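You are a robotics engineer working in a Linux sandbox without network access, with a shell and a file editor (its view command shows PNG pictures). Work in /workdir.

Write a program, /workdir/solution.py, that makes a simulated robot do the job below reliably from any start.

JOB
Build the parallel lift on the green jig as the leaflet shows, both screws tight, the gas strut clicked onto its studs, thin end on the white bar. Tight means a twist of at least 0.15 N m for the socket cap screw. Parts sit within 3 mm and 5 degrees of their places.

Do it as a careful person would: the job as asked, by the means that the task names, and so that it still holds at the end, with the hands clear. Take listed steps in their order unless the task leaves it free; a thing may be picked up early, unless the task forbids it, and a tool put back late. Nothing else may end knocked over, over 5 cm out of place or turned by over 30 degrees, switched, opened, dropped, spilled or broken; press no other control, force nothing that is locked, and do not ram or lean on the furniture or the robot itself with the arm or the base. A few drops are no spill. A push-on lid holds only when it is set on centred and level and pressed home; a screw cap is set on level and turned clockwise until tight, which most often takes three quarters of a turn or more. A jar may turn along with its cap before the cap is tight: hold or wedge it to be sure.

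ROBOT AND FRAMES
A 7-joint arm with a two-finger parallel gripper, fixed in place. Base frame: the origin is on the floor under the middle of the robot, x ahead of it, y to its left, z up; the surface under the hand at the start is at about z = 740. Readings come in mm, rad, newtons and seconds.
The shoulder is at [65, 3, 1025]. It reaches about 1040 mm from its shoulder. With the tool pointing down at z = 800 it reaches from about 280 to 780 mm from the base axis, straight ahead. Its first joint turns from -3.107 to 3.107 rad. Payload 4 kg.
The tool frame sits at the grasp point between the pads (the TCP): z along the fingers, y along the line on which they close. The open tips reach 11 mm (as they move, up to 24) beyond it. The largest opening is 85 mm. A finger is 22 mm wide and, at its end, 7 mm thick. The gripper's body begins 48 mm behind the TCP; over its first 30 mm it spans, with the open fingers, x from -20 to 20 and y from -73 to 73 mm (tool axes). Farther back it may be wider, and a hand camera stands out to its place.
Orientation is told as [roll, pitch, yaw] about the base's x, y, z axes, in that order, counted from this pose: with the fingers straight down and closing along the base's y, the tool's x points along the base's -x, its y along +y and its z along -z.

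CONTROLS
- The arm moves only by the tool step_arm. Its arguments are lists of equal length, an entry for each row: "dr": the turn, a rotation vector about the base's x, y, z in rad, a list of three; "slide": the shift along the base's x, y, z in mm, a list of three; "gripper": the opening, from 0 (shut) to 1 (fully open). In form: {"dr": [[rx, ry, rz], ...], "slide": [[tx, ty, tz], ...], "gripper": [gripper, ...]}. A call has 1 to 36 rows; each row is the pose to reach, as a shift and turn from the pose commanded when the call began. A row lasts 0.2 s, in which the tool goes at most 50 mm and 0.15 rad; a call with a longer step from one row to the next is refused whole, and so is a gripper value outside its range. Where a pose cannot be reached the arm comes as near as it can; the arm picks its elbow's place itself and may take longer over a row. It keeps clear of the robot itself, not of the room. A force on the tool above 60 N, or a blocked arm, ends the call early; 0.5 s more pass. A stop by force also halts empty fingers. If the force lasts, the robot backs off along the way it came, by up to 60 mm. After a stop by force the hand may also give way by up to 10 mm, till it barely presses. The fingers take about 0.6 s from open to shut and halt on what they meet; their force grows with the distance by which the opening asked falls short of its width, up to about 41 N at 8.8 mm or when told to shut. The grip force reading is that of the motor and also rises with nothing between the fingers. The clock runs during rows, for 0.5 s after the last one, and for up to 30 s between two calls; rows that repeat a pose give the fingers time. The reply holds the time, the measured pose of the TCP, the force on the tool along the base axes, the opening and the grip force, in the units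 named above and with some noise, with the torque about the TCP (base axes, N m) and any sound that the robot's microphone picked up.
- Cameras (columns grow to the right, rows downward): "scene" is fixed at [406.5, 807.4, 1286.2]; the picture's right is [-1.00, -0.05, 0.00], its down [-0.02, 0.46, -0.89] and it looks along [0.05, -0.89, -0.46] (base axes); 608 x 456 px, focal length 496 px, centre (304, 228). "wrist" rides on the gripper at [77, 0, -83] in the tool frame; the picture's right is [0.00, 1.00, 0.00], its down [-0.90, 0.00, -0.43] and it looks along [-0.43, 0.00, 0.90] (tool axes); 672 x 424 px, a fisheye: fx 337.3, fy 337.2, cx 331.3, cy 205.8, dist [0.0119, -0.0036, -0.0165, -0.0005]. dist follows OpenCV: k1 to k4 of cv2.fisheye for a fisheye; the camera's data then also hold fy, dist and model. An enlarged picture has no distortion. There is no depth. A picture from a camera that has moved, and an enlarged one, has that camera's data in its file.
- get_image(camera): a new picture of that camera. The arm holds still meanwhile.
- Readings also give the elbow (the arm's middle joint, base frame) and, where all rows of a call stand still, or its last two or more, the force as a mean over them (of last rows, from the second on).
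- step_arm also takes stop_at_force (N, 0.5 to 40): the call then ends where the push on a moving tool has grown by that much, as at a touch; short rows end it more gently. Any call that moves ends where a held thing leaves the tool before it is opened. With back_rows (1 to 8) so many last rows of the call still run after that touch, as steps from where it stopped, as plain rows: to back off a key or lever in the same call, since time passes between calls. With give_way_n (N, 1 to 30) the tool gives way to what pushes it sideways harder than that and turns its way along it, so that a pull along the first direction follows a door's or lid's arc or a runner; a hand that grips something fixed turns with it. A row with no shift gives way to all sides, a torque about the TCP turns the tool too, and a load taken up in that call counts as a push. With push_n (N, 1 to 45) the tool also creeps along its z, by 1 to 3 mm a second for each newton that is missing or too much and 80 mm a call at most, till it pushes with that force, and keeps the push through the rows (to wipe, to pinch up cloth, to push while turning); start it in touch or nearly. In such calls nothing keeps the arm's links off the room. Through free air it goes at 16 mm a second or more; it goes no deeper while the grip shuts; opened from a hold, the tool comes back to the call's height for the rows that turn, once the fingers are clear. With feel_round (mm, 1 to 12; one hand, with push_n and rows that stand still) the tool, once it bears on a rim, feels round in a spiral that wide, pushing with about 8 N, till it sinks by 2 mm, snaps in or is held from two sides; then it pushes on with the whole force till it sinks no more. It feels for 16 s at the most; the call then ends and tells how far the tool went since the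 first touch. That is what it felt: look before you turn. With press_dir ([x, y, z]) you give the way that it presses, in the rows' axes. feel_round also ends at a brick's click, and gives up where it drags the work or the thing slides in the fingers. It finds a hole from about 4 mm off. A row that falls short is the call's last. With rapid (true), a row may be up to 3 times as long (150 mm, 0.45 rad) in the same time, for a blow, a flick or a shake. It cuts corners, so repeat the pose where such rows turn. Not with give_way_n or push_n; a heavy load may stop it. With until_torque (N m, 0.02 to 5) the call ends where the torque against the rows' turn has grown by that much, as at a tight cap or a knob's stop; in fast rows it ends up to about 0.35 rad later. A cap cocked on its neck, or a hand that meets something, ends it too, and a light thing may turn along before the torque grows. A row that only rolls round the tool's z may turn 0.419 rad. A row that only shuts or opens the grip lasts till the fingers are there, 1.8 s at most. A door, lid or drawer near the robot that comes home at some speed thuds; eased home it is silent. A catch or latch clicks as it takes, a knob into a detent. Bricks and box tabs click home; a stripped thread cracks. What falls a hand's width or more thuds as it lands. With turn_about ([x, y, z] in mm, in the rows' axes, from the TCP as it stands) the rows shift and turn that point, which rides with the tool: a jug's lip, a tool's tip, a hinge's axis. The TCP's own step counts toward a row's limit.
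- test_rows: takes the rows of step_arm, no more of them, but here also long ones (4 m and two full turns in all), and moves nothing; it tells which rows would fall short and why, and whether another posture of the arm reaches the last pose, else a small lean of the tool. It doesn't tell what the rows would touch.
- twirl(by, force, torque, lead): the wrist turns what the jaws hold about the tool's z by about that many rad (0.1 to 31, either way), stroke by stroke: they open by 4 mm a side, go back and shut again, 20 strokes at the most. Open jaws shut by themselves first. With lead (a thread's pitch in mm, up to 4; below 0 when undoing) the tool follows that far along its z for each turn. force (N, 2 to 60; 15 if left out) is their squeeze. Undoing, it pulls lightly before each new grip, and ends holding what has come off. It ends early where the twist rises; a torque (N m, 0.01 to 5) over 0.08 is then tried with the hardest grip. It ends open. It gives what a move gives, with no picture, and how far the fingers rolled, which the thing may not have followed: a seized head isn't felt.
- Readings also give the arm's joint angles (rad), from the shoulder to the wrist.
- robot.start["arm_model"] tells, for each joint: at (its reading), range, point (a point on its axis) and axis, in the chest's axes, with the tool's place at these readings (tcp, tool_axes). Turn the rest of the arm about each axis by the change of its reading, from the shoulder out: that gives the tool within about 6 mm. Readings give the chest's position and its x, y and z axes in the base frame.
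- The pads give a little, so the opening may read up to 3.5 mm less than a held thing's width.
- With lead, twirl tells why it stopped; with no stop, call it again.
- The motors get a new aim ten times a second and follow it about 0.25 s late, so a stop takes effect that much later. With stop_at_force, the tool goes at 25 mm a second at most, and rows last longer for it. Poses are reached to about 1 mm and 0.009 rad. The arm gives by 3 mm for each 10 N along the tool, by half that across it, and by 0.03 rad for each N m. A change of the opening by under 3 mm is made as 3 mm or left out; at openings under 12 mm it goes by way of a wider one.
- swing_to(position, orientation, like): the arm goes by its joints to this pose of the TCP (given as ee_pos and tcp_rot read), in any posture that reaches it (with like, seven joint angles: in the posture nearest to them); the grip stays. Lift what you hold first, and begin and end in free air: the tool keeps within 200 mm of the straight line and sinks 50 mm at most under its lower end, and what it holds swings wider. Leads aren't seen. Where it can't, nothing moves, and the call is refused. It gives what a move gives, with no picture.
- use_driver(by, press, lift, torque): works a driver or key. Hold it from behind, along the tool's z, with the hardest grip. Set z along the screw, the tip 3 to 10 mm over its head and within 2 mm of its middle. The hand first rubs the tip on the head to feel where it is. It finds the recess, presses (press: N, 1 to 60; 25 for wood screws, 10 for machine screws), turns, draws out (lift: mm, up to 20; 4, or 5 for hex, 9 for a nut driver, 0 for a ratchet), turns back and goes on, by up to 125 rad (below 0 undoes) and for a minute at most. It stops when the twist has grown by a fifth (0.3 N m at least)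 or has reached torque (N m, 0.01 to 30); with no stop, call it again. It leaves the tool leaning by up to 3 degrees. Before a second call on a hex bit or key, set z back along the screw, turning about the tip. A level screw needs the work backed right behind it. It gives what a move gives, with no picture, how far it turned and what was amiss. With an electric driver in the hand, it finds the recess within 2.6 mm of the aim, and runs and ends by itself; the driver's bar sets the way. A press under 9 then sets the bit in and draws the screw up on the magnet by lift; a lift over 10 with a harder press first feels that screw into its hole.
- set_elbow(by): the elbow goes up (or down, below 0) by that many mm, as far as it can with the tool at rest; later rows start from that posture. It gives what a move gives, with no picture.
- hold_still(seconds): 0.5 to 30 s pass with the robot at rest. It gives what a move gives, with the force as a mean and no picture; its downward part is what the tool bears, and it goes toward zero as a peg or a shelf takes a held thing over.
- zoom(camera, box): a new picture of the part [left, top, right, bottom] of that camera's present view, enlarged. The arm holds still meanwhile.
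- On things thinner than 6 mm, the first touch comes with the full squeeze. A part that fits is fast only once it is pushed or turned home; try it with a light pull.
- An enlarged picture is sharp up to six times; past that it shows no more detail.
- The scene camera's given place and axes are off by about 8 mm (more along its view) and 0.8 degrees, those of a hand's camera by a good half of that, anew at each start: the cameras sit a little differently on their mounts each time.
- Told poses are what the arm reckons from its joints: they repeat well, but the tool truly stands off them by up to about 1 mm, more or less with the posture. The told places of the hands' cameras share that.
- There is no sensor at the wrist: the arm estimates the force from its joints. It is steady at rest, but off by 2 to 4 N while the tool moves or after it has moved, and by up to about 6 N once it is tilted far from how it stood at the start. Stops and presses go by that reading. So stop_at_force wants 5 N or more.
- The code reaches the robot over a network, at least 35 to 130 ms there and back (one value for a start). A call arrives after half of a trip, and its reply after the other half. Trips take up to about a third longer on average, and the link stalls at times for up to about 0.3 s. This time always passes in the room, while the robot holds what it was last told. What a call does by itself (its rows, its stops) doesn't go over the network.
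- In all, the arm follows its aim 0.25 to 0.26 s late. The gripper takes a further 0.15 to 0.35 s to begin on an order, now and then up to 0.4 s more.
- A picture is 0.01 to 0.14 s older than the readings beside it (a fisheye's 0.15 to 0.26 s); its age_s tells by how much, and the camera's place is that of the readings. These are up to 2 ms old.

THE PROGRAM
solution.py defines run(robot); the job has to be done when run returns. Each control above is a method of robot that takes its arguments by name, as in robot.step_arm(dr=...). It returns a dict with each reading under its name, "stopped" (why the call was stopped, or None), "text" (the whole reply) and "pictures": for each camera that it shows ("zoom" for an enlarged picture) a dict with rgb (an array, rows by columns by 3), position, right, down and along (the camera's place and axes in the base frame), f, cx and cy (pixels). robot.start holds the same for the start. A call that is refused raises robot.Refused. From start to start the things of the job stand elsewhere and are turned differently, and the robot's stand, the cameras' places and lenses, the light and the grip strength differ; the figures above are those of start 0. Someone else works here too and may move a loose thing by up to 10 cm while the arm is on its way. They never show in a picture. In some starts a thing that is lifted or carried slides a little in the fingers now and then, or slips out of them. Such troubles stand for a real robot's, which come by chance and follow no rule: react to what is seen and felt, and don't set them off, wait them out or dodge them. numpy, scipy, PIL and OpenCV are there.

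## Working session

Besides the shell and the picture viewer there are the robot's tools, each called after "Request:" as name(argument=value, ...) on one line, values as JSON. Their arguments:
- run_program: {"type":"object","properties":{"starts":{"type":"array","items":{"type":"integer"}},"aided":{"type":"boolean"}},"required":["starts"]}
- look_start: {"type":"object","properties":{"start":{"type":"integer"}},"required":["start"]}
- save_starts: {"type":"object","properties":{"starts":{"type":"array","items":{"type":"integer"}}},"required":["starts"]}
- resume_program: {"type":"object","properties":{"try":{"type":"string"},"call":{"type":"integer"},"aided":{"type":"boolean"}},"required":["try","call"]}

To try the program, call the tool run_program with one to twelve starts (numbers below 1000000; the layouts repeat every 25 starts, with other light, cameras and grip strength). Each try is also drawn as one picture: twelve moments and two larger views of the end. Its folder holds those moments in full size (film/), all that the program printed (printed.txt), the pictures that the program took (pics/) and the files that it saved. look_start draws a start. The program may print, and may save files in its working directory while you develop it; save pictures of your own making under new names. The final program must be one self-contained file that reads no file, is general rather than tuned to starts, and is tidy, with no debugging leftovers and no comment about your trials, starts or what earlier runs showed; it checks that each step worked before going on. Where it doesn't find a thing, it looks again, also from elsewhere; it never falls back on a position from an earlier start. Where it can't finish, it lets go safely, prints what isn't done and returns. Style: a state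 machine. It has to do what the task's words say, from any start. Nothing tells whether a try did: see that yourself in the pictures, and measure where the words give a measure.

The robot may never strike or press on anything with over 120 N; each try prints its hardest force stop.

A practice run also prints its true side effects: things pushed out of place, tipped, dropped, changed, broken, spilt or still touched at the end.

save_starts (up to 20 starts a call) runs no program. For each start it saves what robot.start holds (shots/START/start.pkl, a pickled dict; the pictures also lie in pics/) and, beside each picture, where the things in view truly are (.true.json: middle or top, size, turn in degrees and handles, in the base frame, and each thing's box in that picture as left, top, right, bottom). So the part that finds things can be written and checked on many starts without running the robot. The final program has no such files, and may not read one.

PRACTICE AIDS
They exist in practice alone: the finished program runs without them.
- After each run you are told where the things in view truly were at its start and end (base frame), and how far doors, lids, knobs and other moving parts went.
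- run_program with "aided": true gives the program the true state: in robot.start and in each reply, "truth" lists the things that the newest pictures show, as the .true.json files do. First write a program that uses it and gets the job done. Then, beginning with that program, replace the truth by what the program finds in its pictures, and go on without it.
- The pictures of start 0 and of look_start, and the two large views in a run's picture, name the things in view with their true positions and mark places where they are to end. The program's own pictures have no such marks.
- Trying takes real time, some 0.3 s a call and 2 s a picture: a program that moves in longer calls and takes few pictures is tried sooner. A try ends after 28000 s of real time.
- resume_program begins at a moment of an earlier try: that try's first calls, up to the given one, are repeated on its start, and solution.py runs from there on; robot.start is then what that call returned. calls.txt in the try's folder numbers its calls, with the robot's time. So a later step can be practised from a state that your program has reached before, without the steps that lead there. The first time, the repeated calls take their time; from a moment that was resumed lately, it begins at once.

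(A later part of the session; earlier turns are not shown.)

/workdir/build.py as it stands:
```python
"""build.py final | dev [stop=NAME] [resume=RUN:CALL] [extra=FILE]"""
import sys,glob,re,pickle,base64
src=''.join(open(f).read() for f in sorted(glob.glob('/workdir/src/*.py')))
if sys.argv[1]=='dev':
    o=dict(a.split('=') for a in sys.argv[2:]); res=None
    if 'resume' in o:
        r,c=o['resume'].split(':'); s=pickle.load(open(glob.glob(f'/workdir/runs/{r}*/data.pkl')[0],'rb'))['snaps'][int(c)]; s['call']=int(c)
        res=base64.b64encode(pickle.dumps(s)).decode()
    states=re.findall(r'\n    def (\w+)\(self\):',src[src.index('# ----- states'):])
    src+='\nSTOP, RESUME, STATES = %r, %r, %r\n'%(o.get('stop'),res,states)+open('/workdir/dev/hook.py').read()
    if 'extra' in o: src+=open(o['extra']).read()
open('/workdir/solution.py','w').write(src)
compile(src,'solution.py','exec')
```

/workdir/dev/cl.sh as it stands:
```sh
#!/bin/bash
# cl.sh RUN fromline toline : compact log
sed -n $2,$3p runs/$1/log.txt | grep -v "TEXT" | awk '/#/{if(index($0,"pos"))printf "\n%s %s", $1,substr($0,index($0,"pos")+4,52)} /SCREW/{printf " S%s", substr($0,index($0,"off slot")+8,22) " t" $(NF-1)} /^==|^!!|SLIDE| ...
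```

```bash
cd /workdir && n=$(grep -n "^== take screw 1" runs/053_start47/log.txt | head -1 | cut -d: -f1); dev/cl.sh 053_start47 $n $((n+115)) | cut -c1-200; echo; echo ======; dev/cl.sh 053_start47 880 920 | cut -c1-120
```

```text
== take screw 1 after call 722
#723 [ 608.9 -408.3 799.9] F [ 0. -0.6 1.1] w 26.7 j2 
 fit r3.0 f3 screw [ 622.75 -404.43 744.99] yaw -167.5 sc 0.73 sh 0.19 wk 0.00 share 1.00 moved [0.02 0.07 0. ] turn 0.4 pics [112, 113]
 fit r0.5 f- screw [ 622.95 -404.27 744.99] yaw -167.8 sc 0.75 sh 0.18 wk 0.00 share 1.00 moved [0.2 0.16 0. ] turn 0.3 pics [113]
#725 [ 609.1 -407.6 784.7] F [-0.2 -1.5 0.6] w 26.7 j2 
#726 [ 608.4 -406.9 764.7] F [-0.8 -0.6 0.5] w 26.7 j2 
#727 [ 609. -407.2 764.6] F [-0.7 -0.3 0.6] w 26.7 j2 
#728 [ 609. -407.4 765. ] F [-0.2 -0.4 0.8] w 12.9 j2 
#729 [ 608.8 -406.8 780.6] F [-0.9 -0.4 0.1] w 12.9 j2 H [-0.84 0.64 -0.14] t81/81
== aim screw 1 after call 729
#730 [554. 142.7 825.5] F [ 0.1 1.1 -0.3] w 12.9 j2 0.9 H [-1.76 -0.01 -1.02] t6/1
 fit r4.0 f2 plate [582.74 73.02 788.93] yaw 0.0 sc 0.49 sh 0.41 wk 0.00 share 0.33 moved [ 0.06 -0.35 0. ] turn 0.0 pics [114]
 fit r1.8 f2 mark [582.67 73.41 792.63] yaw 0.0 sc 0.00 sh 0.64 wk 0.00 share 1.00 moved [-0.07 0.39 0. ] turn 0.0 pics [114]
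 SLIDE 0.0
== insert screw 1 after call 732
#733 [575.9 89.1 827.7] F [ 0.3 2.4 -0.4] w 12.9 j2 1.0 H [-1.07 0.14 -0.88] t6/0 S [-0.59 0.35 22.97] y t6
#734 [576.3 90.4 825.3] F [ 0.3 2.4 -0.7] w 12.9 j2 1.0 H [-1.65 0.6 -0.66] t6/0 S [-0.59 1.35 19.97] y t6
#735 [576.2 90.1 823.5] F [ 0. 3.7 -0.2] w 12.9 j2 1.0 H [-1.88 0.42 -0.87] t6/0 S [-0.59 1.35 17.97] y t6
#736 [576.1 90. 820.3] F [0.4 3.1 0.6] w 12.9 j2 1.00 H [-1.69 0.3 -0.95] t6/0 S [-0.59 1.35 14.97] y t6
#737 [576.1 90.1 818.3] F [0.9 3.3 0.7] w 12.9 j2 1.00 H [-1.68 0.34 -0.86] t6/0 S [-0.59 1.35 12.97] y t6
#738 [576.2 89.9 815.7] F [ 0.1 3.4 -0.1] w 12.9 j2 1.0 H [-1.12 0.36 -1.17] t6/0 S [-0.59 1.35 10.97] y t6
#739 [576.1 90.8 814.9] F [0.1 5.1 3.2] w 11.6 j2 1.00 H [-0.63 0.45 4.05] t21/0 S [ 1.41 -2.65 9.97] y t21
#740 [576.1 90.8 814.7] F [0.3 5.5 6. ] w 11.6 j2 1.00 H [-0.5 0.46 3.98] t21/1 S [ 1.41 -2.65 9.97] y t21
#741 [576. 91.3 813.7] F [-0.6 6.3 9.5] w 11.6 j2 1.0 H [-0.57 0.55 4.39] t20/1 S [ 1.41 -2.65 8.97] y t20
#742 [575.9 91.7 813.2] F [-1.3 5.6 12.8] w 11.6 j2 1.0 H [-0.07 0.6 4.69] t19/1 S [ 1.41 -2.65 8.97] y t19
#743 [575.9 91.8 813. ] F [-1.9 5.8 16.3] w 11.6 j2 1.0 H [0.02 0.65 4.69] ya t19/1 S [ 1.41 -2.65 8.97] y t19
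#744 [575.9 91.5 813.4] F [0.9 7.3 0.5] w 11.6 j2 1.00 H [0.05 0.53 4.73] ya t19/0 S [ 1.41 -2.65 8.97] y t19
== leave_in_place screw 1 after call 744
#745 [575.7 89.5 813.5] F [-0.3 4.5 -0.8] w 27.1 j2 1.0 H [-0.32 -0.51 3. ] t19/0 S [ 1.41 -2.65 8.97] y t19
#746 [575.6 89.6 833.5] F [-0.2 3.9 -3.3] w 27.1 j2 1.0 S [ 1.41 -2.65 8.97] y t19
== choose screw 1 after call 746
#747 [576.1 90. 833.7] F [-1.7 4.2 -1.5] w 27.1 j2 0.2 S [ 1.41 -2.65 8.97] y t19
 move screw [ 622.75 -404.43 744.99] final cost 0.0+0.6+4.2 open 27 27 from [683.73 -0.64 764.77 -2.29 0. -0. ] to [523.73 0.17 809.57 -1.35 -1.39 -0.31]
== tighten screw 1 after call 747
#748 [582.2 73.4 839.8] F [-0.1 -0.8 1.7] w 39.9 j2 -0. S [ 1.41 -2.65 8.97] y t19
#749 [582.3 73.6 839.8] F [ 0. -0.5 1.6] w 39.9 j2 -0. S [ 1.41 -2.65 8.97] y t19
#750 [583. 73.9 826.6] F [ 0.5 -0.6 1.8] w 39.9 j2 -0. S [ 1.41 -2.65 8.97] y t19
#751 [583.5 73.9 823.1] F [-1.2 -0.6 1.2] w 19.5 j2 0.8 S [0.41 0.35 5.97] yaw t0
#752 [582.7 74.1 822. ] F [-1.8 -1. 0.5] w 20.5 j2 0.8 S [0.41 0.35 1.97] yaw t0
#753 [583.2 73.8 821.9] F [-2.1 0.7 2.5] w 18.5 j2 0.1 S [0.41 0.35 0.97] yaw t0
#754 [583.2 73.8 821.9] F [-2.3 0.7 2.4] w 25.7 j2 0.1 S [0.41 0.35 0.97] yaw t0
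#755 [583.6 73.6 836.7] F [-2. -0.2 1.6] w 25.7 j2 0.1 S [0.41 0.35 0.97] yaw t0
#756 [582.3 74. 840.6] F [-0.7 0.1 1.1] w 25.7 j2 -0. S [0.41 0.35 0.97] yaw t0
#757 [582. 73.9 839.5] F [-0.6 -0.2 1.7] w 0.0 j2 -0.0 S [0.41 0.35 0.97] yaw t0
#758 [583.2 73.7 837.6] F [-0.6 -0.5 1.5] w 0.0 j2 -0.0 S [0.41 0.35 0.97] yaw t0
#759 [583.2 73.8 835.4] F [-0.6 -0.6 1.3] w 0.0 j2 -0.0 S [0.41 0.35 0.97] yaw t0
#760 [583.2 72.5 832.6] F [-0.5 -0.3 1.3] w 0.0 j2 -0.0 S [0.41 0.35 0.97] yaw t0
#761 [583.3 73.9 830.2] F [ 0. -0.5 1.5] w 0.0 j2 -0.0 S [0.41 0.35 0.97] yaw t0
#762 [583.2 73.1 827.1] F [ 0.2 -0.3 1.7] w 0.0 j2 -0.0 S [0.41 0.35 0.97] yaw t0
#763 [583.3 73.7 825.6] F [-0.5 -0.5 3.4] w 0.0 j2 -0.0 S [0.41 0.35 0.97] yaw t0
#764 [583.3 73.7 825.6] F [-1.3 -0.5 7.2] w 0.0 j2 -0.0 S [0.41 0.35 0.97] yaw t0
#765 [583.2 73.7 825.6] F [-1.7 0. 11.7] w 0.0 j2 -0.0 S [0.41 0.35 0.97] yaw t0
#766 [583.3 73.7 825.7] F [ 0.5 -0.4 2.1] w 0.0 j2 -0.0 S [0.41 0.35 0.97] yaw t0
#767 [583.2 73.6 837.9] F [ 0.6 -0.1 -0.2] w 0.0 j2 -0.0 S [0.41 0.35 0.97] yaw t0
== choose screw 1 after call 767
 move screw [ 446.95 -240.92 744.99] stage cost 1.0+0.3+6.1 open 42 42 from [456.11 -0.56 763.96 1.51 0. -0. ] to [419.97 -0.68 763.96 -0.37 0. -0. ]
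== inspect screw 2 after call 767
#768 [ 407.8 -288.3 862.1] F [-1.8 0.9 1.1] w 42.2 j2 

======
 H [ 0.2 0.17 -1.16] t1/1
#453 [627.1 74.2 815.2] F [-1.5 1.6 3.2] w 22.8 j2 0.0 H [ 0.19 0.09 -1.26] t1/0
== leave_in_place bush 1 after call 453
#454 [627.1 74.2 815.2] F [-1.7 1.4 2.9] w 37.3 j2 0.0 H [ 0.25 0.12 -1.26] t1/0
#455 [627.6 74.1 835.4] F [-2.8 1.6 -0.2] w 37.3 j2 0.0
== choose bush 1 after call 455
 move bush [472.35 149.1 751.93] final cost 0.0+0.0+0.6 open 36.8 36.8 from [438.47 0.35 780.49 0.05 0. -0. ] to [572.55
== press_home bush 1 after call 455
#456 [627.4 73.5 832.4] F [-1.7 1.8 1.7] w 13.2 j2 -0.
#457 [627.5 73.5 828.9] F [-1.8 0.7 1.3] w 13.2 j2 -0.
#458 [627.5 73.5 826.8] F [-1.8 1.4 1.3] w 13.2 j2 -0.
#459 [627.6 73.4 824.9] F [-1.3 1.4 0.7] w 13.2 j2 -0.
#460 [628. 73.5 824.6] F [-3. 0.7 5.4] w 13.2 j2 -0.
#461 [628. 73.6 824.5] F [-2.8 0.5 8.2] w 13.2 j2 -0.
#462 [628. 73.6 824.4] F [-3.3 1.3 11.5] w 13.2 j2 -0.
#463 [627.9 73.8 824.1] F [-3.6 0.9 15. ] w 13.2 j2 -0.
#464 [627.6 73.7 822.9] F [-4.3 1. 17.4] w 13.2 j2 -0.
#465 [627.5 73.7 822.9] F [-3.7 0.6 19.9] w 13.2 j2 -0.
#466 [627.5 73.9 821.8] F [-4.3 0.4 22.6] w 13.2 j2 -0.
#467 [627.4 73.9 820.9] F [-5.1 0.1 25. ] w 13.2 j2 -0.
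#468 [627.4 73.8 820.8] F [-6.4 0.8 29. ] w 13.5 j2 -0.
#469 [627.7 73.7 818.6] F [-6.5 0.9 29. ] w 13.5 j2 -0.
#470 [627.4 73.7 815.4] F [-5.5 0.4 28.6] w 13.5 j2 -0.
#471 [627.5 73.6 812.7] F [-7.7 -0.1 28.8] w 13.5 j2 -0.
#472 [627.7 73.6 809.8] F [-7.5 0.6 28.2] w 13.5 j2 -0.
#473 [627.7 73.6 809.7] F [-8.8 0.3 31.3] w 13.5 j2 -0.
#474 [627.7 73.5 809.6] F [-9.9 1.1 35.8] w 13.9 j2 -0.
#475 [627.6 73.4 809.6] F [-9.6 0.8 38.5] w 13.5 j2 -0.
#476 [627.6 73.4 809.6] F [-11.5 0.4 43.6] w 13.9 j2 
#477 [627.5 73.6 809.5] F [-11. 0.6 46. ] w 13.9 j2 
#478 [628.1 74.2 809.9] F [-2.3 1.9 1.1] w 13.9 j2 -0.
#479 [627.7 72.6 809.9] F [-1.4 2.2 2.3] w 13.2 j2 -0.
#480 [627.6 72.2 809.6] F [-1.2 1.1 1.3] w 20.1 j2 -0.
#481 [627.7 72.7 820.5] F [-1.5 2.3 -0.3] w 20.5 j2 -0.
== choose bush 1 after call 481
 move bush [627.06 194.4 751.93] final cost 0.0+0.0+0.6 open 36.8 36.8 from [599.48 0.33 780.49 0.06 0. -0. ] to [483.29
== inspect bush 2 after call 481
```

```bash
cd /workdir && awk 'NR>1490' runs/053_start69/log.txt | grep -n "^==\|^!!\|   move\|SLIDE" | cut -c1-170 | head -70;  dev/cl.sh 053_start69 1510 1540 | cut -c1-200
```

```text
26:== choose screw 1 after call 807
27:   move screw [ 427.98 -377.54  745.15] stage cost 2.0+1.9+6.2 open 33.0 42 from [516.71  -0.8  765.83   0.08   0.02  -0.2 ] to [653.26  -0.67 765.83  -0.9   -0.16  -0
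28:== inspect screw 2 after call 807
33:   move screw [ 427.2  -377.5   745.15] stage cost 2.0+1.5+6.2 open 33.0 42 from [516.16  -0.8  765.83   0.1    0.02  -0.2 ] to [653.26  -0.67 765.83  -0.9   -0.16  -0
35:== take screw 2 after call 809
45:!! take Trouble('the fingers did not get the screw')
46:== recover screw 2 after call 816
48:== survey screw 2 after call 817
69:== find_parts screw 2 after call 837
92:== choose screw 2 after call 837
93:   move screw [ 424.64 -386.2   745.15] stage cost 2.0+3.5+6.2 open 42 42 from [520.72  -0.82 765.83   0.14   0.03  -0.2 ] to [653.26  -0.67 765.83  -0.9   -0.16  -0.1
94:== inspect screw 2 after call 837
110:   move screw [ 424.5  -385.83  745.15] stage cost 1.2+2.8+6.2 open 33.0 42 from [528.69  -0.81 765.82   0.15   0.03  -0.2 ] to [658.56  -0.68 765.83  -0.89  -0.16  -
112:== take screw 2 after call 843
124:== lay_down screw 2 after call 850
143:== leave_on_table screw 2 after call 859
147:== choose screw 2 after call 861
148:   move screw [ 573.1  -414.9   745.15] final cost 0.4+0.4+4.8 open 27 27 from [672.24  -0.67 766.07   0.67  -0.07   0.09] to [551.06  -0.25 811.29   1.04   1.12  -0.
149:== inspect screw 2 after call 861
165:   move screw [ 572.91 -414.88  745.15] final cost 0.4+0.4+4.8 open 27 27 from [672.01  -0.67 766.07   0.67  -0.07   0.09] to [551.06  -0.25 811.29   1.04   1.12  -0.
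166:== take screw 2 after call 867
177:== aim screw 2 after call 874
184:      SLIDE 0.0
185:== insert screw 2 after call 877
222:== leave_in_place screw 2 after call 889
228:== choose screw 2 after call 891
231:   move screw [ 572.9  -414.94  745.15] final cost 0.4+0.4+4.8 open 27 27 from [672.01  -0.67 766.07   0.67  -0.07   0.09] to [549.78  -0.25 811.29   1.04   1.12  -0.
232:== tighten screw 2 after call 892
283:== choose screw 2 after call 915
284:   move strut [ 729.58 -282.74  747.99] final cost 0.2+0.2+0.3 open 31 31 from [709.94  -0.38 766.65  -0.72  -0.13  -0.15] to [608.57   0.04 818.15  -1.62  -0.2    0.
285:== inspect strut after call 915
292:   move strut [ 729.03 -283.74  747.99] final cost 0.2+0.2+0.3 open 31 31 from [709.77  -0.38 766.65  -0.71  -0.13  -0.15] to [608.57   0.04 818.15  -1.62  -0.2    0.
293:== take strut after call 919
303:== aim strut after call 925
307:!! aim Trouble('the arm did not get where it was sent (stopped in row 1: the held thing left the tool; the commanded pose is now the measured one)')
308:== recover strut after call 926
310:== survey strut after call 927
331:== find_parts strut after call 947
354:== choose strut after call 947
355:   move strut [ 725.95 -284.85  747.99] final cost 0.2+0.2+0.3 open 31 31 from [709.38  -0.38 766.65  -0.84  -0.15  -0.13] to [608.57   0.04 818.15  -1.62  -0.2    0.
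356:== inspect strut after call 947
383:   move strut [ 725.24 -285.5   747.99] final cost 0.2+0.2+0.3 open 31 31 from [708.97  -0.38 766.65  -0.84  -0.15  -0.13] to [608.57   0.04 818.15  -1.62  -0.2    0.
385:== take strut after call 959
395:== aim strut after call 965
399:!! aim Trouble('the arm did not get where it was sent (stopped in row 4: the held thing left the tool; the commanded pose is now the measured one)')
400:== recover strut after call 966
401:== survey strut after call 966
422:== find_parts strut after call 986
445:== choose strut after call 986
446:   move strut [ 727.3  -285.8   747.99] final cost 0.2+0.2+0.3 open 31 31 from [711.43  -0.38 766.65  -0.87  -0.15  -0.13] to [608.57   0.04 818.15  -1.62  -0.2    0.
447:== inspect strut after call 986
474:   move strut [ 726.89 -286.67  747.99] final cost 0.2+0.2+0.3 open 31 31 from [711.41  -0.38 766.65  -0.87  -0.15  -0.13] to [608.57   0.04 818.15  -1.62  -0.2    0.
476:== take strut after call 998
486:== aim strut after call 1004
490:      SLIDE 0.0
491:== insert strut after call 1006
526:== leave_in_place strut after call 1023
530:== choose strut after call 1025
531:   move strut [ 726.85 -286.62  747.99] final cost 0.2+0.2+0.3 open 31 31 from [711.41  -0.38 766.65  -0.87  -0.15  -0.13] to [608.57   0.04 818.15  -1.62  -0.2    0.
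532:== click_on strut after call 1025
578:== choose strut after call 1068
579:   move strut [ 726.85 -286.62  747.99] final cost 0.2+0.2+0.3 open 31 31 from [711.41  -0.38 766.65  -0.87  -0.15  -0.13] to [608.57   0.04 818.15  -1.62  -0.2    0.
580:== withdraw  after call 1068
 S [ 0.36 -0.75 0.81] y t0
#806 [682.6 124.2 825.9] F [0.2 1.2 3.2] w 0.0 j2 -0.06 S [ 0.36 -0.75 0.81] y t0
#807 [682.5 124.4 838.1] F [1.1 0.5 0.8] w 0.0 j2 -0.06 S [ 0.36 -0.75 0.81] y t0
== choose screw 1 after call 807
 move screw [ 427.98 -377.54 745.15] stage cost 2.0+1.9+6.2 open 33.0 42 from [516.71 -0.8 765.83 0.08 0.02 -0.2 ] to [653.26 -0.67 765.83 -0.9 -0.16 -0.12
== inspect screw 2 after call 807
#808 [ 386.9 -334.9 849.5] F [ 2.1 -0.5 0.2] w 32.8 j2 
 fit r7.0 f- screw [ 427.2 -377.49 745.15] yaw 50.1 sc 0.72 sh 0.24 wk 0.00 share 1.00 moved [-0.79 0.05 0. ] turn 1.3 pics [106]
 fit r3.0 f- key board [ 485.37 -369.22 751.59] yaw -90.8 sc 0.74 sh 0.68 wk 0.00 share 0.13 moved [ 0.67 -0.83 0. ] turn 0.1 pics [106]
 move screw [ 427.2 -377.5 745.15] stage cost 2.0+1.5+6.2 open 33.0 42 from [516.16 -0.8 765.83 0.1 0.02 -0.2 ] to [653.26 -0.67 765.83 -0.9 -0.16 -0.12
== take screw 2 after call 809
#810 [ 419.1 -370.6 798.3] F [ 0.3 -0.8 1.3] w 32.8 j2 
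 fit r3.0 f3 screw [ 427.41 -377.54 745.15] yaw 50.4 sc 0.79 sh 0.23 wk 0.00 share 1.00 moved [ 0.21 -0.03 0. ] turn 0.4 pics [106, 107]
 fit r0.5 f- screw [ 427.49 -377.59 745.15] yaw 50.7 sc 0.80 sh 0.25 wk 0.00 share 1.00 moved [ 0.08 -0.05 0. ] turn 0.2 pics [107]
#812 [ 419. -370.9 784. ] F [1.1 0. 0.2] w 32.8 j2 0.0
#813 [ 418.9 -371.6 766.1] F [2.3 0.4 1.9] w 32.8 j2 0.0
#814 [ 419.3 -370.7 766.2] F [ 1.9 -0.2 1.7] w 32.8 j2 
#815 [ 421.5 -370.5 771.2] F [ 1. 3. 11.1] w 8.0 j2 0
#816 [ 421.5 -370.5 771.3] F [ 1.5 -0.7 1.1] w 33.2 j2 
!! take Trouble('the fingers did not get the screw')
== recover screw 2 after call 816
#817 [ 419.1 -370.6 837.3] F [2. 0.3 0. ] w 33.2 j2 0.0
== survey screw 2 after call 817
#818 [ 270.8 -294.5 995.3] F [2.8 0.4 2.1] w 85.3 j2 0.2
```

```bash
cd /workdir && dev/cl.sh 053_start69 1783 1800 | cut -c1-170; dev/cl.sh 053_start69 1875 1892 | cut -c1-170; dev/cl.sh 053_start69 1966 1982 | cut -c1-170; echo; dev/cl.sh 053_start69 935 955 | cut -c1-170; echo; sed -n 280,470p runs/053_start47/log.txt | grep -v "#\|^       [a-z]" | cut -c1-170 | head -50
```

```text
== take strut after call 919
#920 [ 719.2 -264.4 801.6] F [ 1.4 -0.2 1.6] w 30.8 j2 
 fit r3.0 f3 strut [ 729.13 -283.67 747.99] yaw -62.8 sc 0.68 sh 0.29 wk 0.00 share 0.55 moved [0.1 0.07 0. ] turn 0.1 pics [128, 129, 130]
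 fit r0.5 f- strut [ 728.76 -282.78 747.99] yaw -62.8 sc 0.67 sh 0.38 wk 0.00 share 0.55 moved [-0.37 0.89 0. ] turn 0.0 pics [130]
#922 [ 719.1 -263.8 787.3] F [1.9 0.1 1.2] w 30.8 j2 0.2
#923 [ 718.8 -263.6 767.3] F [ 1.6 -1.1 2.5] w 30.8 j2 
#924 [ 718.8 -263.6 767.2] F [ 1.5 -1.4 2.2] w 17.6 j2 
#925 [ 719.5 -263.5 783.4] F [ 1.1 -0.6 0.6] w 17.6 j2 H [-2.35 2.42 13.9 ] t5/0
== aim strut after call 925
#926 [ 718.7 -263.4 790. ] F [ 1.6 -0.2 1.1] w 0.0 j2 0 H [-3.42 3.99 21.43] t0/0
!! aim Trouble('the arm did not get where it was sent (stopped in row 1: the held thing left the tool; the commanded pose is now the measured one)')
== recover strut after call 926
#927 [ 717.9 -263.2 843.4] F [ 1.8 -0.7 -0.2] w 0.0 j2 0
== survey strut after call 927

== take strut after call 959
#960 [ 718. -264.3 801.3] F [2.7 0.1 1.6] w 30.8 j2 0.2
 fit r3.0 f3 strut [ 725.3 -285.42 747.99] yaw -70.3 sc 0.69 sh 0.24 wk 0.00 share 0.55 moved [0.07 0.08 0. ] turn 0.1 pics [141, 142, 143, 144, 145, 146, 147]
 fit r0.5 f- strut [ 725.25 -284.75 747.99] yaw -70.3 sc 0.70 sh 0.38 wk 0.00 share 0.55 moved [-0.05 0.67 0. ] turn 0.0 pics [147]
#962 [ 717.9 -264.5 787.5] F [ 1.5 -1.2 0.2] w 30.8 j2 
#963 [ 718.4 -264.4 766.6] F [-0.1 -1.9 1.3] w 30.8 j2 
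#964 [ 718.4 -264.4 766.7] F [-0.4 -2.2 1.3] w 17.6 j2 
#965 [ 717.3 -264.4 782.4] F [ 0.6 0.6 -0.7] w 17.6 j2 H [ 0.84 0.13 -0.04] t0/0
== aim strut after call 965
#966 [ 718.3 -251.2 843.7] F [ 0.5 -1. 0.6] w 0.0 j2 0 H [-0.81 3.86 77.5 ] t0/0
!! aim Trouble('the arm did not get where it was sent (stopped in row 4: the held thing left the tool; the commanded pose is now the measured one)')
== recover strut after call 966
== survey strut after call 966
#967 [ 220.6 -324.3 995.5] F [ 2. -0.2 1.2] w 85.3 j2 

== take strut after call 998
#999 [ 719.6 -265.7 801.6] F [ 0.2 -0.8 1.2] w 31.6 j2 
 fit r3.0 f3 strut [ 726.85 -286.62 747.99] yaw -71.8 sc 0.68 sh 0.24 wk 0.00 share 0.55 moved [-0.03 0.05 0. ] turn 0.0 pics [158, 159, 160, 161, 162, 163, 164]
 fit r0.5 f- strut [ 726.66 -286.08 747.99] yaw -71.8 sc 0.66 sh 0.37 wk 0.00 share 0.55 moved [-0.2 0.54 0. ] turn 0.1 pics [164]
#1001 [ 720. -266. 787.2] F [ 2.2 -0.8 0.9] w 31.6 j2 
#1002 [ 719.7 -264.9 766.6] F [2.2 0.1 0.5] w 31.6 j2 0.1
#1003 [ 719.7 -264.8 766.8] F [ 1.6 -0.1 1.3] w 17.6 j2 
#1004 [ 720.2 -265.1 782.6] F [ 0.7 -1.8 1.6] w 17.6 j2 H [ 0.56 -0.65 -0.92] t0/0
== aim strut after call 1004
#1005 [667.5 27.9 840.9] F [ 0.9 -0.7 -0.1] w 17.6 j2 0.2 H [ 0.13 -0.49 -0.65] t0/0
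 SLIDE 0.0
== insert strut after call 1006
#1007 [668.1 27.7 830.1] F [ 1.1 -0.7 -0.2] w 17.6 j2 0.2


 fit r7.0 f- bush [659.07 538.98 752.09] yaw 0.0 sc 0.93 sh 0.64 wk 0.00 share 1.00 moved [0.45 0.08 0. ] turn 0.0 pics [60]
 move bush [659.07 538.99 752.09] final cost 0.5+0.0+0.8 open 36.8 36.8 from [801.23 0.73 783.03 0.05 0.02 -0.4 ] to [514.11 -0.23 813.53 -0.94 -0.32 -0.23]
== take bush 4 after call 533
#534 [655.7 536.1 807.3] F [ 0.5 -0.4 0. ] w 36.8 j2 -0.
 fit r3.0 f2 bush [658.74 538.7 752.09] yaw 0.0 sc 0.92 sh 0.43 wk 0.00 share 1.00 moved [-0.33 -0.28 0. ] turn 0.0 pics [60, 61]
 fit r0.5 f- bush [658.7 538.67 752.09] yaw 0.0 sc 0.87 sh 0.52 wk 0.00 share 1.00 moved [-0.03 -0.04 0. ] turn 0.0 pics [61]
#536 [655.4 535.3 793.8] F [1.3 0.6 0.9] w 36.8 j2 -0.18 
#537 [656. 535.4 783.7] F [0.3 0.6 0. ] w 36.8 j2 -0.17 
#538 [655.9 535.5 783.8] F [0.1 0.5 0.1] w 22.8 j2 -0.17 
#539 [655.2 535.3 797.4] F [ 1.2 1.1 -0.5] w 22.8 j2 -0. H [-0.15 -0.07 -0.31] t0/0
== aim bush 4 after call 539
#540 [675. 126.2 873.5] F [1.6 1.2 0.8] w 0.0 j2 0.20 st H [-58.59 13.56 51. t0/3
!! aim Trouble('the arm did not get where it was sent (stopped in row 19: the held thing left the tool; the commanded pose is now the measured one)')
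== recover bush 4 after call 540
== survey bush 4 after call 540
#541 [ 314.9 -257.5 995.3] F [ 0.4 0.3 -0.3] w 85.3 j2 

      HELD ground pivot dowel at [387.0, 270.0, 786.0] in tool [ 0.25 -0.33 -1.1 ] yaw -90.0 tilt 0 belief tilt 0
== aim dowel 3 after call 157
      HELD ground pivot dowel at [495.0, -151.0, 840.0] in tool [ 0.32 -0.91 -1.  ] yaw -146.0 tilt 1 belief tilt 0
      fit r4.0 f2 jig [544.44 -50.96 769.03] yaw 0.0 sc 0.90 sh 0.43 wk 0.00 share 0.09 moved [-0.18 -0.3   0.  ] turn 0.0 pics [27]
      fit r1.8 f2 mark [ 551.56 -175.22  758.03] yaw 0.0 sc 0.00 sh 0.57 wk 0.00 share 1.00 moved [0.08 0.04 0.  ] turn 0.0 pics [27]
      SLIDE 0.0
== insert dowel 3 after call 160
      TEXT 0]] | stopped in row 6: the held thing left the tool; the commanded pose is now the measured one
      HELD ground pivot dowel at [537.0, -169.0, 785.0] in tool [-15.76  -0.07  22.58] yaw -146.0 tilt 2 belief tilt 0
!! insert Trouble('the arm did not get where it was sent (stopped in row 6: the held thing left the tool; the commanded pose is now the measured one)')
== recover dowel 3 after call 161
== survey dowel 3 after call 162
== find_parts dowel 3 after call 182
   cpu 41 s
== choose dowel 3 after call 182
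   move dowel [ 540.16 -170.66  772.93] final cost 0.0+0.0+0.0 open 24 24 from [509.75  -0.34 797.83  -0.05   0.    -0.  ] to [522.02  -0.34 797.83  -0.05   0.    -0.  ]
== inspect dowel 3 after call 182
      fit r7.0 f- dowel [ 536.4  -169.27  772.93] yaw 0.0 sc 0.70 sh 0.36 wk 0.00 share 0.83 moved [-3.76  1.39  0.  ] turn 0.0 pics [39]
      fit r7.0 f5 dowel [ 535.84 -169.27  771.26] yaw -0.0 sc 0.10 sh 0.16 wk 0.00 share 0.81 moved [-0.55  0.   -1.68] turn 0.2 pics [39, 40, 41]
      fit r2.3 f5 dowel [ 535.96 -169.07  770.51] yaw -0.0 sc 0.10 sh 0.16 wk 0.01 share 0.80 moved [ 0.12  0.2  -0.75] turn 0.5 pics [39, 40, 41]
      fit r7.0 f5 dowel [ 535.96 -169.07  770.51] yaw -0.0 sc 0.10 sh 0.16 wk 0.01 share 0.80 moved [ 0.76 -0.99 -3.42] turn 0.4 pics [39, 40, 41]
      fit r2.3 f5 dowel [ 535.96 -169.07  770.51] yaw -0.0 sc 0.10 sh 0.16 wk 0.01 share 0.80 moved [0. 0. 0.] turn 0.0 pics [39, 40, 41]
      fit r2.0 f- dowel [ 535.92 -169.05  764.93] yaw -0.0 sc 0.07 sh 0.14 wk 0.00 share 0.74 moved [-0.04  0.02  0.  ] turn 0.0 pics [39, 40, 41]
!! inspect Trouble('the dowel is not where it was seen')
   move dowel [ 540.16 -170.66  772.93] final cost 0.0+0.0+0.0 open 24 24 from [509.75  -0.34 797.83  -0.05   0.    -0.  ] to [522.02  -0.34 797.83  -0.05   0.    -0.  ]
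== recover dowel 3 after call 188
== survey dowel 3 after call 188
== find_parts dowel 3 after call 208
   cpu 44 s
== choose dowel 3 after call 208
   move dowel [ 610.25 -403.87  768.93] final cost 0.0+0.0+0.0 open 24 24 from [682.76  -0.63 793.83  -0.15   0.    -0.  ] to [522.02  -0.34 797.83  -0.05   0.    -0.  ]
== inspect dowel 3 after call 208
      fit r7.0 f- dowel [ 613.71 -399.84  768.93] yaw 0.0 sc 0.10 sh 0.08 wk 0.00 share 0.93 moved [3.45 4.04 0.  ] turn 0.0 pics [52]
      fit r7.0 f5 dowel [ 614.98 -407.83  768.21] yaw 0.1 sc 0.46 sh 0.16 wk 0.07 share 1.00 moved [-1.31  1.07 -0.73] turn 4.1 pics [52, 53, 54]
      fit r2.3 f5 dowel [ 614.89 -407.05  768.21] yaw 0.1 sc 0.25 sh 0.10 wk 0.07 share 1.00 moved [-0.09  0.78 -0.  ] turn 0.2 pics [52, 53, 54]
      fit r2.0 f- dowel [ 614.96 -407.92  764.93] yaw 0.0 sc 0.29 sh 0.11 wk 0.00 share 0.92 moved [ 0.07 -0.88  0.  ] turn 0.0 pics [52, 53, 54]
!! inspect Trouble('the dowel is not where it was seen')
   move dowel [ 610.25 -403.87  768.93] final cost 0.0+0.0+0.0 open 24 24 from [682.76  -0.63 793.83  -0.15   0.    -0.  ] to [522.02  -0.34 797.83  -0.05   0.    -0.  ]
== recover dowel 3 after call 214
== survey dowel 3 after call 215
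== find_parts dowel 3 after call 235
   cpu 44 s
== choose dowel 3 after call 235
   move dowel [ 536.13 -168.91  785.82] final cost 0.0+0.1+0.0 open 24 24 from [505.37  -0.34 810.72   0.34   0.     0.  ] to [522.02  -0.34 797.83  -0.05   0.    -0.  ]
== inspect dowel 3 after call 235
      fit r7.0 f- dowel [ 536.45 -169.04  785.82] yaw 0.0 sc 0.85 sh 0.55 wk 0.00 share 1.00 moved [ 0.32 -0.14  0.  ] turn 0.0 pics [65]
```

```bash
cd /workdir && python build.py final && awk 'length>100{print FILENAME": "FNR": "length}' solution.py; python -m pyflakes solution.py 2>&1 | head; python - <<'EOF'
import re,collections
s=open('/workdir/solution.py').read()
w=collections.Counter(re.findall(r'[A-Za-z_]\w*',s))
import ast
t=ast.parse(s); names=set()
for n in ast.walk(t):
    if isinstance(n,(ast.FunctionDef,ast.ClassDef)): names.add(n.name)
    if isinstance(n,ast.Name) and isinstance(n.ctx,ast.Store): names.add(n.id)
    if isinstance(n,ast.Attribute) and isinstance(n.ctx,ast.Store): names.add(n.attr)
print([n for n in names if w[n]<2])
EOF
grep -n -i "trial\|start [0-9]\|earlier run\|debug\|open(" solution.py; sed -n 1,40p solution.py; wc -l solution.py; cp solution.py /tmp/final_v2.py; cp -r src /tmp/src_ctx10_b; md5sum solution.py
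```

```text
python3.13: No module named pyflakes
[]
811:            trials = best + dice.uniform(-1, 1, (count, len(best))) * span * spread
812:            trials[0] = best
813:            at = np.clip((response @ trials.T - offsets[0]) / (offsets[1] - offsets[0]), 0, 99.99)
816:            merit = value.mean(axis=0) - 0.004 * np.sum((trials / span) ** 2, axis=1)
817:            best = trials[merit.argmax()]
996:    trials = [thing]
998:        trials.append(reversed_thing(thing))
1000:        trials = [Thing(LEAFLET, thing.pose @ pose(EY * aside)) for aside in range(-120, 121, 40)]
1001:    return match_stud(max((fit(trial, views, reach, None, others) for trial in trials),
1080:    free, placed = ([fit_anyhow(t, best_views(t, views, 4), reach, known) for t in trials]
1081:                    for trials in (flat, [Thing(shape, at) for at in places]))
1090:    trials = [fit(thing, views, 7, None, others)]
1094:        trials += [near for near in around if np.linalg.norm(near.centre - thing.centre) < 25]
1095:    return max(trials, key=lambda t: t.merit)
1100:    shape, trials = thing.shape, [thing]
1102:        trials += [near for rest in shape.rests for near in candidates(
1105:        trials += [Thing(shape, nudged(thing, np.r_[thing.pose[:3, 0] * roll, 0, 0, 0]))
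1107:    free = max((fit_anyhow(trial, views, 7, others) for trial in trials),
"""Builds the parallel lift on the green jig, as the leaflet shows it.

Lengths are in mm, angles in rad, forces in N; poses are 4 x 4 matrices in the base frame.
"""
import contextlib
import functools
import itertools
import re

import cv2
import numpy as np
from scipy import ndimage
from scipy.optimize import least_squares
from scipy.spatial.transform import Rotation

# ---------------------------------------------------------------------------------------
# Geometry
# ---------------------------------------------------------------------------------------

EX, EY, EZ = np.eye(3)
TOOL_DOWN = np.diag([-1.0, 1.0, -1.0])


class Trouble(Exception):
    """A step did not work; it may be tried again."""


def wrap(angle):
    return (angle + np.pi) % (2 * np.pi) - np.pi


def unit(v):
    return v / np.maximum(np.linalg.norm(v, axis=-1, keepdims=True), 1e-12)


def rot(vector):
    return cv2.Rodrigues(np.asarray(vector, float))[0]


def rotvec(matrix):
2334 solution.py
531a9385dc41b16796d125e035493533  solution.py
```

```bash
cd /workdir && sed -i 's/\btrials\b/guesses/g; s/\btrial\b/guess/g' src/d_vision.py && grep -n "guess" src/d_vision.py | cut -c1-140; python build.py final; awk 'length>100{print FILENAME": "FNR": "length}' solution.py
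```

```text
210:            guesses = best + dice.uniform(-1, 1, (count, len(best))) * span * spread
211:            guesses[0] = best
212:            at = np.clip((response @ guesses.T - offsets[0]) / (offsets[1] - offsets[0]), 0, 99.99)
215:            merit = value.mean(axis=0) - 0.004 * np.sum((guesses / span) ** 2, axis=1)
216:            best = guesses[merit.argmax()]
395:    guesses = [thing]
397:        guesses.append(reversed_thing(thing))
399:        guesses = [Thing(LEAFLET, thing.pose @ pose(EY * aside)) for aside in range(-120, 121, 40)]
400:    return match_stud(max((fit(guess, views, reach, None, others) for guess in guesses),
479:    free, placed = ([fit_anyhow(t, best_views(t, views, 4), reach, known) for t in guesses]
480:                    for guesses in (flat, [Thing(shape, at) for at in places]))
489:    guesses = [fit(thing, views, 7, None, others)]
493:        guesses += [near for near in around if np.linalg.norm(near.centre - thing.centre) < 25]
494:    return max(guesses, key=lambda t: t.merit)
499:    shape, guesses = thing.shape, [thing]
501:        guesses += [near for rest in shape.rests for near in candidates(
504:        guesses += [Thing(shape, nudged(thing, np.r_[thing.pose[:3, 0] * roll, 0, 0, 0]))
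506:    free = max((fit_anyhow(guess, views, 7, others) for guess in guesses),
```

```bash
cd /workdir && cp solution.py /tmp/final_v2.py; rm -rf /tmp/src_ctx10_b; cp -r src /tmp/src_ctx10_b; md5sum solution.py
```

```text
7f759eb6c010ede44535f3ee389afae9  solution.py
```

Request:
run_program(starts=[100,101,102,103,104,105])

```text
start 100: the program ran to its end; ended at 1561 s after 918 calls; force stops 0; side effects: none; picture: runs/054_start100/film.png
truly, at the start (base frame, mm): ground pivot dowel middle [428.0, 203.0, 769.0], turned -86.0 degrees; flanged bush middle [686.0, -3.0, 753.0], turned -159.0 degrees; ground pivot dowel middle [432.0, 153.0, 769.0], turned -86.0 degrees; flanged bush middle [401.0, 275.0, 753.0], turned 113.0 degrees; ground pivot dowel middle [435.0, 103.0, 769.0], turned -86.0 degrees; flanged bush middle [378.0, -45.0, 753.0], turned -4.0 degrees; ground pivot dowel middle [439.0, 53.0, 769.0], turned -86.0 degrees; flanged bush middle [419.0, -20.0, 753.0], turned 174.0 degrees; plain lift bar middle [418.0, -200.0, 750.0], turned -90.0 degrees; studded lift bar middle [696.0, 156.0, 760.0], turned 54.0 degrees; lift side plate middle [572.0, -500.0, 760.0], turned -14.0 degrees; lift side plate middle [642.0, -518.0, 760.0], turned -14.0 degrees; socket cap screw middle [380.0, -375.0, 745.0], turned 148.0 degrees; socket cap screw middle [436.0, -399.0, 745.0], turned -163.0 degrees; short gas strut middle [612.0, -373.0, 749.0], turned 0.0 degrees; pin and bush board middle [461.0, 130.0, 747.0], turned -86.0 degrees
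truly, at the end (base frame, mm): ground pivot dowel middle [588.0, -75.0, 773.0], turned -109.0 degrees; ground pivot dowel middle [678.0, -76.0, 773.0], turned -108.0 degrees; ground pivot dowel middle [602.0, -324.0, 773.0], turned -130.0 degrees; ground pivot dowel middle [512.0, -324.0, 773.0], turned -131.0 degrees; plain lift bar middle [550.0, -200.0, 770.0], turned -107.0 degrees; studded lift bar middle [640.0, -200.0, 780.0], turned -107.0 degrees; lift side plate middle [634.0, -75.0, 790.0], turned 90.0 degrees; lift side plate middle [557.0, -324.0, 790.0], turned 90.0 degrees; socket cap screw middle [633.0, -76.0, 788.0], turned 92.0 degrees; socket cap screw middle [557.0, -324.0, 788.0], turned 75.0 degrees; short gas strut middle [618.0, -195.0, 800.0], turned -90.0 degrees; pin and bush board middle [461.0, 130.0, 747.0], turned -86.0 degrees
take: the open fingers met something
The lift is built.

start 101: the program ran to its end; ended at 1744 s after 988 calls; force stops 0; side effects: none; picture: runs/054_start101/film.png
truly, at the start (base frame, mm): ground pivot dowel middle [519.0, 307.0, 769.0], turned -92.0 degrees; flanged bush middle [783.0, 242.0, 753.0], turned 157.0 degrees; ground pivot dowel middle [517.0, 257.0, 769.0], turned -92.0 degrees; flanged bush middle [580.0, 413.0, 753.0], turned -53.0 degrees; ground pivot dowel middle [515.0, 207.0, 769.0], turned -92.0 degrees; flanged bush middle [473.0, 13.0, 753.0], turned -55.0 degrees; ground pivot dowel middle [513.0, 157.0, 769.0], turned -92.0 degrees; flanged bush middle [519.0, 49.0, 753.0], turned 106.0 degrees; plain lift bar middle [527.0, -137.0, 750.0], turned -87.0 degrees; studded lift bar middle [666.0, 246.0, 760.0], turned 85.0 degrees; lift side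 plate middle [637.0, -389.0, 760.0], turned -17.0 degrees; lift side plate middle [705.0, -410.0, 760.0], turned -17.0 degrees; socket cap screw middle [477.0, -352.0, 745.0], turned 159.0 degrees; socket cap screw middle [576.0, -261.0, 745.0], turned -167.0 degrees; short gas strut middle [926.0, -416.0, 749.0], turned -63.0 degrees; t-handle hex key middle [535.0, -485.0, 795.0], turned -90.0 degrees
truly, at the end (base frame, mm): ground pivot dowel middle [612.0, -224.0, 773.0], turned -161.0 degrees; ground pivot dowel middle [778.0, 25.0, 773.0], turned -115.0 degrees; ground pivot dowel middle [688.0, 25.0, 773.0], turned -115.0 degrees; ground pivot dowel middle [702.0, -224.0, 773.0], turned -138.0 degrees; plain lift bar middle [650.0, -100.0, 770.0], turned 73.0 degrees; studded lift bar middle [740.0, -100.0, 780.0], turned -107.0 degrees; lift side plate middle [733.0, 25.0, 790.0], turned 91.0 degrees; lift side plate middle [657.0, -224.0, 790.0], turned 90.0 degrees; socket cap screw middle [733.0, 24.0, 788.0], turned 103.0 degrees; socket cap screw middle [657.0, -224.0, 788.0], turned -130.0 degrees; short gas strut middle [718.0, -95.0, 800.0], turned -90.0 degrees; pin and bush board middle [544.0, 231.0, 747.0], turned -92.0 degrees
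The lift is built.

start 102: the program ran to its end; ended at 1450 s after 868 calls; force stops 1, the hardest at 60 N; side effects: none; picture: runs/054_start102/film.png
truly, at the start (base frame, mm): ground pivot dowel middle [487.0, 249.0, 769.0], turned -60.0 degrees; flanged bush middle [401.0, 364.0, 753.0], turned -65.0 degrees; ground pivot dowel middle [512.0, 205.0, 769.0], turned -60.0 degrees; flanged bush middle [634.0, 364.0, 753.0], turned 135.0 degrees; ground pivot dowel middle [537.0, 162.0, 769.0], turned -60.0 degrees; flanged bush middle [465.0, -75.0, 753.0], turned 179.0 degrees; ground pivot dowel middle [561.0, 119.0, 769.0], turned -60.0 degrees; flanged bush middle [367.0, 246.0, 753.0], turned -124.0 degrees; plain lift bar middle [407.0, -212.0, 750.0], turned -91.0 degrees; studded lift bar middle [519.0, 39.0, 760.0], turned -177.0 degrees; lift side plate middle [537.0, -423.0, 760.0], turned -22.0 degrees; lift side plate middle [604.0, -450.0, 760.0], turned -22.0 degrees; socket cap screw middle [398.0, -423.0, 745.0], turned 143.0 degrees; socket cap screw middle [371.0, -512.0, 745.0], turned -38.0 degrees; short gas strut middle [724.0, -481.0, 749.0], turned -59.0 degrees; pin and bush board middle [549.0, 198.0, 747.0], turned -60.0 degrees
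truly, at the end (base frame, mm): ground pivot dowel middle [602.0, -274.0, 773.0], turned -106.0 degrees; ground pivot dowel middle [678.0, -26.0, 773.0], turned -83.0 degrees; ground pivot dowel middle [588.0, -26.0, 773.0], turned -83.0 degrees; ground pivot dowel middle [512.0, -274.0, 773.0], turned -105.0 degrees; plain lift bar middle [550.0, -150.0, 770.0], turned -107.0 degrees; studded lift bar middle [640.0, -150.0, 780.0], turned -107.0 degrees; lift side plate middle [633.0, -26.0, 790.0], turned 90.0 degrees; lift side plate middle [557.0, -274.0, 790.0], turned 90.0 degrees; socket cap screw middle [557.0, -274.0, 788.0], turned -164.0 degrees; socket cap screw middle [633.0, -26.0, 788.0], turned 87.0 degrees; short gas strut middle [618.0, -145.0, 800.0], turned -90.0 degrees; pin and bush board middle [548.0, 198.0, 747.0], turned -60.0 degrees
The lift is built.

start 103: the program crashed; ended at 1436 s after 885 calls; force stops 0; side effects: lft screw1 is still touched; picture: runs/054_start103/film.png
truly, at the start (base frame, mm): ground pivot dowel middle [511.0, 357.0, 769.0], turned -87.0 degrees; flanged bush middle [422.0, 180.0, 753.0], turned 136.0 degrees; ground pivot dowel middle [514.0, 307.0, 769.0], turned -87.0 degrees; flanged bush middle [522.0, 134.0, 753.0], turned 34.0 degrees; ground pivot dowel middle [517.0, 257.0, 769.0], turned -87.0 degrees; flanged bush middle [590.0, 146.0, 753.0], turned -64.0 degrees; ground pivot dowel middle [519.0, 207.0, 769.0], turned -87.0 degrees; flanged bush middle [605.0, 467.0, 753.0], turned -165.0 degrees; plain lift bar middle [457.0, -124.0, 750.0], turned 105.0 degrees; studded lift bar middle [725.0, 302.0, 760.0], turned -104.0 degrees; lift side plate middle [596.0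, -369.0, 760.0], turned 25.0 degrees; lift side plate middle [662.0, -338.0, 760.0], turned 25.0 degrees; socket cap screw middle [424.0, -340.0, 745.0], turned -82.0 degrees; socket cap screw middle [758.0, -249.0, 745.0], turned 106.0 degrees; short gas strut middle [815.0, -387.0, 749.0], turned -100.0 degrees; pin and bush board middle [543.0, 283.0, 747.0], turned -87.0 degrees
truly, at the end (base frame, mm): ground pivot dowel middle [652.0, -175.0, 773.0], turned -154.0 degrees; ground pivot dowel middle [562.0, -175.0, 773.0], turned -155.0 degrees; flanged bush middle [638.0, 74.0, 773.0], turned 12.0 degrees; ground pivot dowel middle [638.0, 74.0, 773.0], turned -108.0 degrees; plain lift bar middle [600.0, -50.0, 770.0], turned -107.0 degrees; studded lift bar middle [690.0, -51.0, 780.0], turned -107.0 degrees; lift side plate middle [683.0, 73.0, 790.0], turned 90.0 degrees; lift side plate middle [607.0, -175.0, 790.0], turned 90.0 degrees; socket cap screw middle [683.0, 74.0, 788.0], turned 87.0 degrees; socket cap screw middle [484.0, -178.0, 818.0], turned 80.0 degrees; short gas strut middle [815.0, -387.0, 749.0], turned -100.0 degrees; screw and key board middle [485.0, -385.0, 751.0], turned -90.0 degrees; side plate rest middle [629.0, -353.0, 748.0], turned -65.0 degrees; t-handle hex key middle [485.0, -435.0, 795.0], turned -90.0 degrees
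take: the plain bar has been moved
aim: the arm did not get where it was sent (stopped in row 5: the held thing left the tool; the commanded pose is now the measured one)
insert: the screw 2 does not go in
lay_down: something lies where the screw was to go
Traceback (most recent call last):
  File "solution.py", line 2334, in run
    Job(robot).run()
    ~~~~~~~~~~~~~~^^
  File "solution.py", line 1725, in run
    state = state()
  File "solution.py", line 2095, in put_away
    self.move = self.planner.staging(held, None, self.planner.things, {},
                ~~~~~~~~~~~~~~~~~~~~^^^^^^^^^^^^^^^^^^^^^^^^^^^^^^^^^^^^^
  File "solution.py", line 1400, in staging
    onward, slot = [], None if thing.upset else slot
                               ^^^^^^^^^^^
  File "solution.py", line 258, in upset
    return self.posture >= self.shape.fair_rests
           ^^^^^^^^^^^^
  File "solution.py", line 249, in posture
    return int(np.abs(np.arccos(ups[:, 2]) - angle_from_up(self.pose[:3, 2])).argmin())
                                                           ~~~~~~~~~^^^^^^^
TypeError: 'NoneType' object is not subscriptable

start 104: the program ran to its end; ended at 1492 s after 897 calls; force stops 1, the hardest at 60 N; side effects: none; picture: runs/054_start104/film.png
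truly, at the start (base frame, mm): ground pivot dowel middle [477.0, 361.0, 769.0], turned -91.0 degrees; flanged bush middle [425.0, 341.0, 750.0], turned 45.0 degrees; ground pivot dowel middle [476.0, 311.0, 769.0], turned -91.0 degrees; flanged bush middle [690.0, 486.0, 753.0], turned -127.0 degrees; ground pivot dowel middle [476.0, 261.0, 769.0], turned -91.0 degrees; flanged bush middle [420.0, 19.0, 753.0], turned 131.0 degrees; ground pivot dowel middle [475.0, 211.0, 769.0], turned -91.0 degrees; flanged bush middle [498.0, 450.0, 753.0], turned 135.0 degrees; plain lift bar middle [497.0, -127.0, 750.0], turned -85.0 degrees; studded lift bar middle [714.0, 288.0, 760.0], turned -140.0 degrees; lift side plate middle [567.0, -366.0, 760.0], turned -4.0 degrees; lift side plate middle [639.0, -370.0, 760.0], turned -4.0 degrees; socket cap screw middle [567.0, -229.0, 745.0], turned 52.0 degrees; socket cap screw middle [440.0, -223.0, 745.0], turned 154.0 degrees; short gas strut middle [836.0, -377.0, 749.0], turned 13.0 degrees
truly, at the end (base frame, mm): ground pivot dowel middle [728.0, 75.0, 773.0], turned -136.0 degrees; ground pivot dowel middle [652.0, -174.0, 773.0], turned -158.0 degrees; ground pivot dowel middle [562.0, -174.0, 773.0], turned -136.0 degrees; ground pivot dowel middle [638.0, 75.0, 773.0], turned -113.0 degrees; plain lift bar middle [600.0, -50.0, 770.0], turned 73.0 degrees; studded lift bar middle [690.0, -50.0, 780.0], turned -107.0 degrees; lift side plate middle [682.0, 75.0, 790.0], turned 90.0 degrees; lift side plate middle [607.0, -174.0, 790.0], turned 91.0 degrees; socket cap screw middle [607.0, -174.0, 788.0], turned -141.0 degrees; socket cap screw middle [683.0, 74.0, 788.0], turned 123.0 degrees; short gas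 strut middle [668.0, -45.0, 800.0], turned -90.0 degrees; pin and bush board middle [503.0, 285.0, 747.0], turned -90.0 degrees
The lift is built.

start 105: the program ran to its end; ended at 1918 s after 1104 calls; force stops 0; side effects: none; picture: runs/054_start105/film.png
truly, at the start (base frame, mm): ground pivot dowel middle [412.0, 359.0, 769.0], turned -83.0 degrees; flanged bush middle [657.0, 138.0, 753.0], turned -97.0 degrees; ground pivot dowel middle [418.0, 309.0, 769.0], turned -83.0 degrees; flanged bush middle [437.0, 138.0, 753.0], turned -170.0 degrees; ground pivot dowel middle [424.0, 259.0, 769.0], turned -83.0 degrees; flanged bush middle [398.0, 80.0, 753.0], turned -18.0 degrees; ground pivot dowel middle [430.0, 210.0, 769.0], turned -83.0 degrees; flanged bush middle [731.0, -98.0, 753.0], turned 162.0 degrees; plain lift bar middle [430.0, -133.0, 750.0], turned -93.0 degrees; studded lift bar middle [579.0, 236.0, 760.0], turned -97.0 degrees; lift side plate middle [586.0, -407.0, 760.0], turned -21.0 degrees; lift side plate middle [653.0, -432.0, 760.0], turned -21.0 degrees; socket cap screw middle [504.0, -416.0, 745.0], turned 109.0 degrees; socket cap screw middle [761.0, -293.0, 745.0], turned -6.0 degrees; short gas strut middle [831.0, -414.0, 749.0], turned 74.0 degrees
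truly, at the end (base frame, mm): ground pivot dowel middle [678.0, 24.0, 773.0], turned -126.0 degrees; ground pivot dowel middle [588.0, 24.0, 773.0], turned -127.0 degrees; ground pivot dowel middle [512.0, -225.0, 773.0], turned 79.0 degrees; ground pivot dowel middle [602.0, -225.0, 773.0], turned -127.0 degrees; plain lift bar middle [550.0, -100.0, 770.0], turned 73.0 degrees; studded lift bar middle [640.0, -100.0, 780.0], turned -107.0 degrees; lift side plate middle [633.0, 24.0, 790.0], turned 90.0 degrees; lift side plate middle [557.0, -225.0, 790.0], turned 90.0 degrees; socket cap screw middle [633.0, 24.0, 788.0], turned 122.0 degrees; socket cap screw middle [557.0, -224.0, 788.0], turned -153.0 degrees; short gas strut middle [832.0, -414.0, 749.0], turned 73.0 degrees; pin and bush board middle [449.0, 287.0, 747.0], turned -83.0 degrees
aim: the arm did not get where it was sent (stopped in row 16: the held thing left the tool; the commanded pose is now the measured one)
survey: the arm did not get where it was sent (None)
survey: the arm did not get where it was sent (None)
survey: the arm did not get where it was sent (None)
survey: the arm did not get where it was sent (None)
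survey: the arm did not get where it was sent (None)
survey: the arm did not get where it was sent (None)
survey: the arm did not get where it was sent (None)
survey: the arm did not get where it was sent (None)
survey: the arm did not get where it was sent (None)
Not done: strut
```

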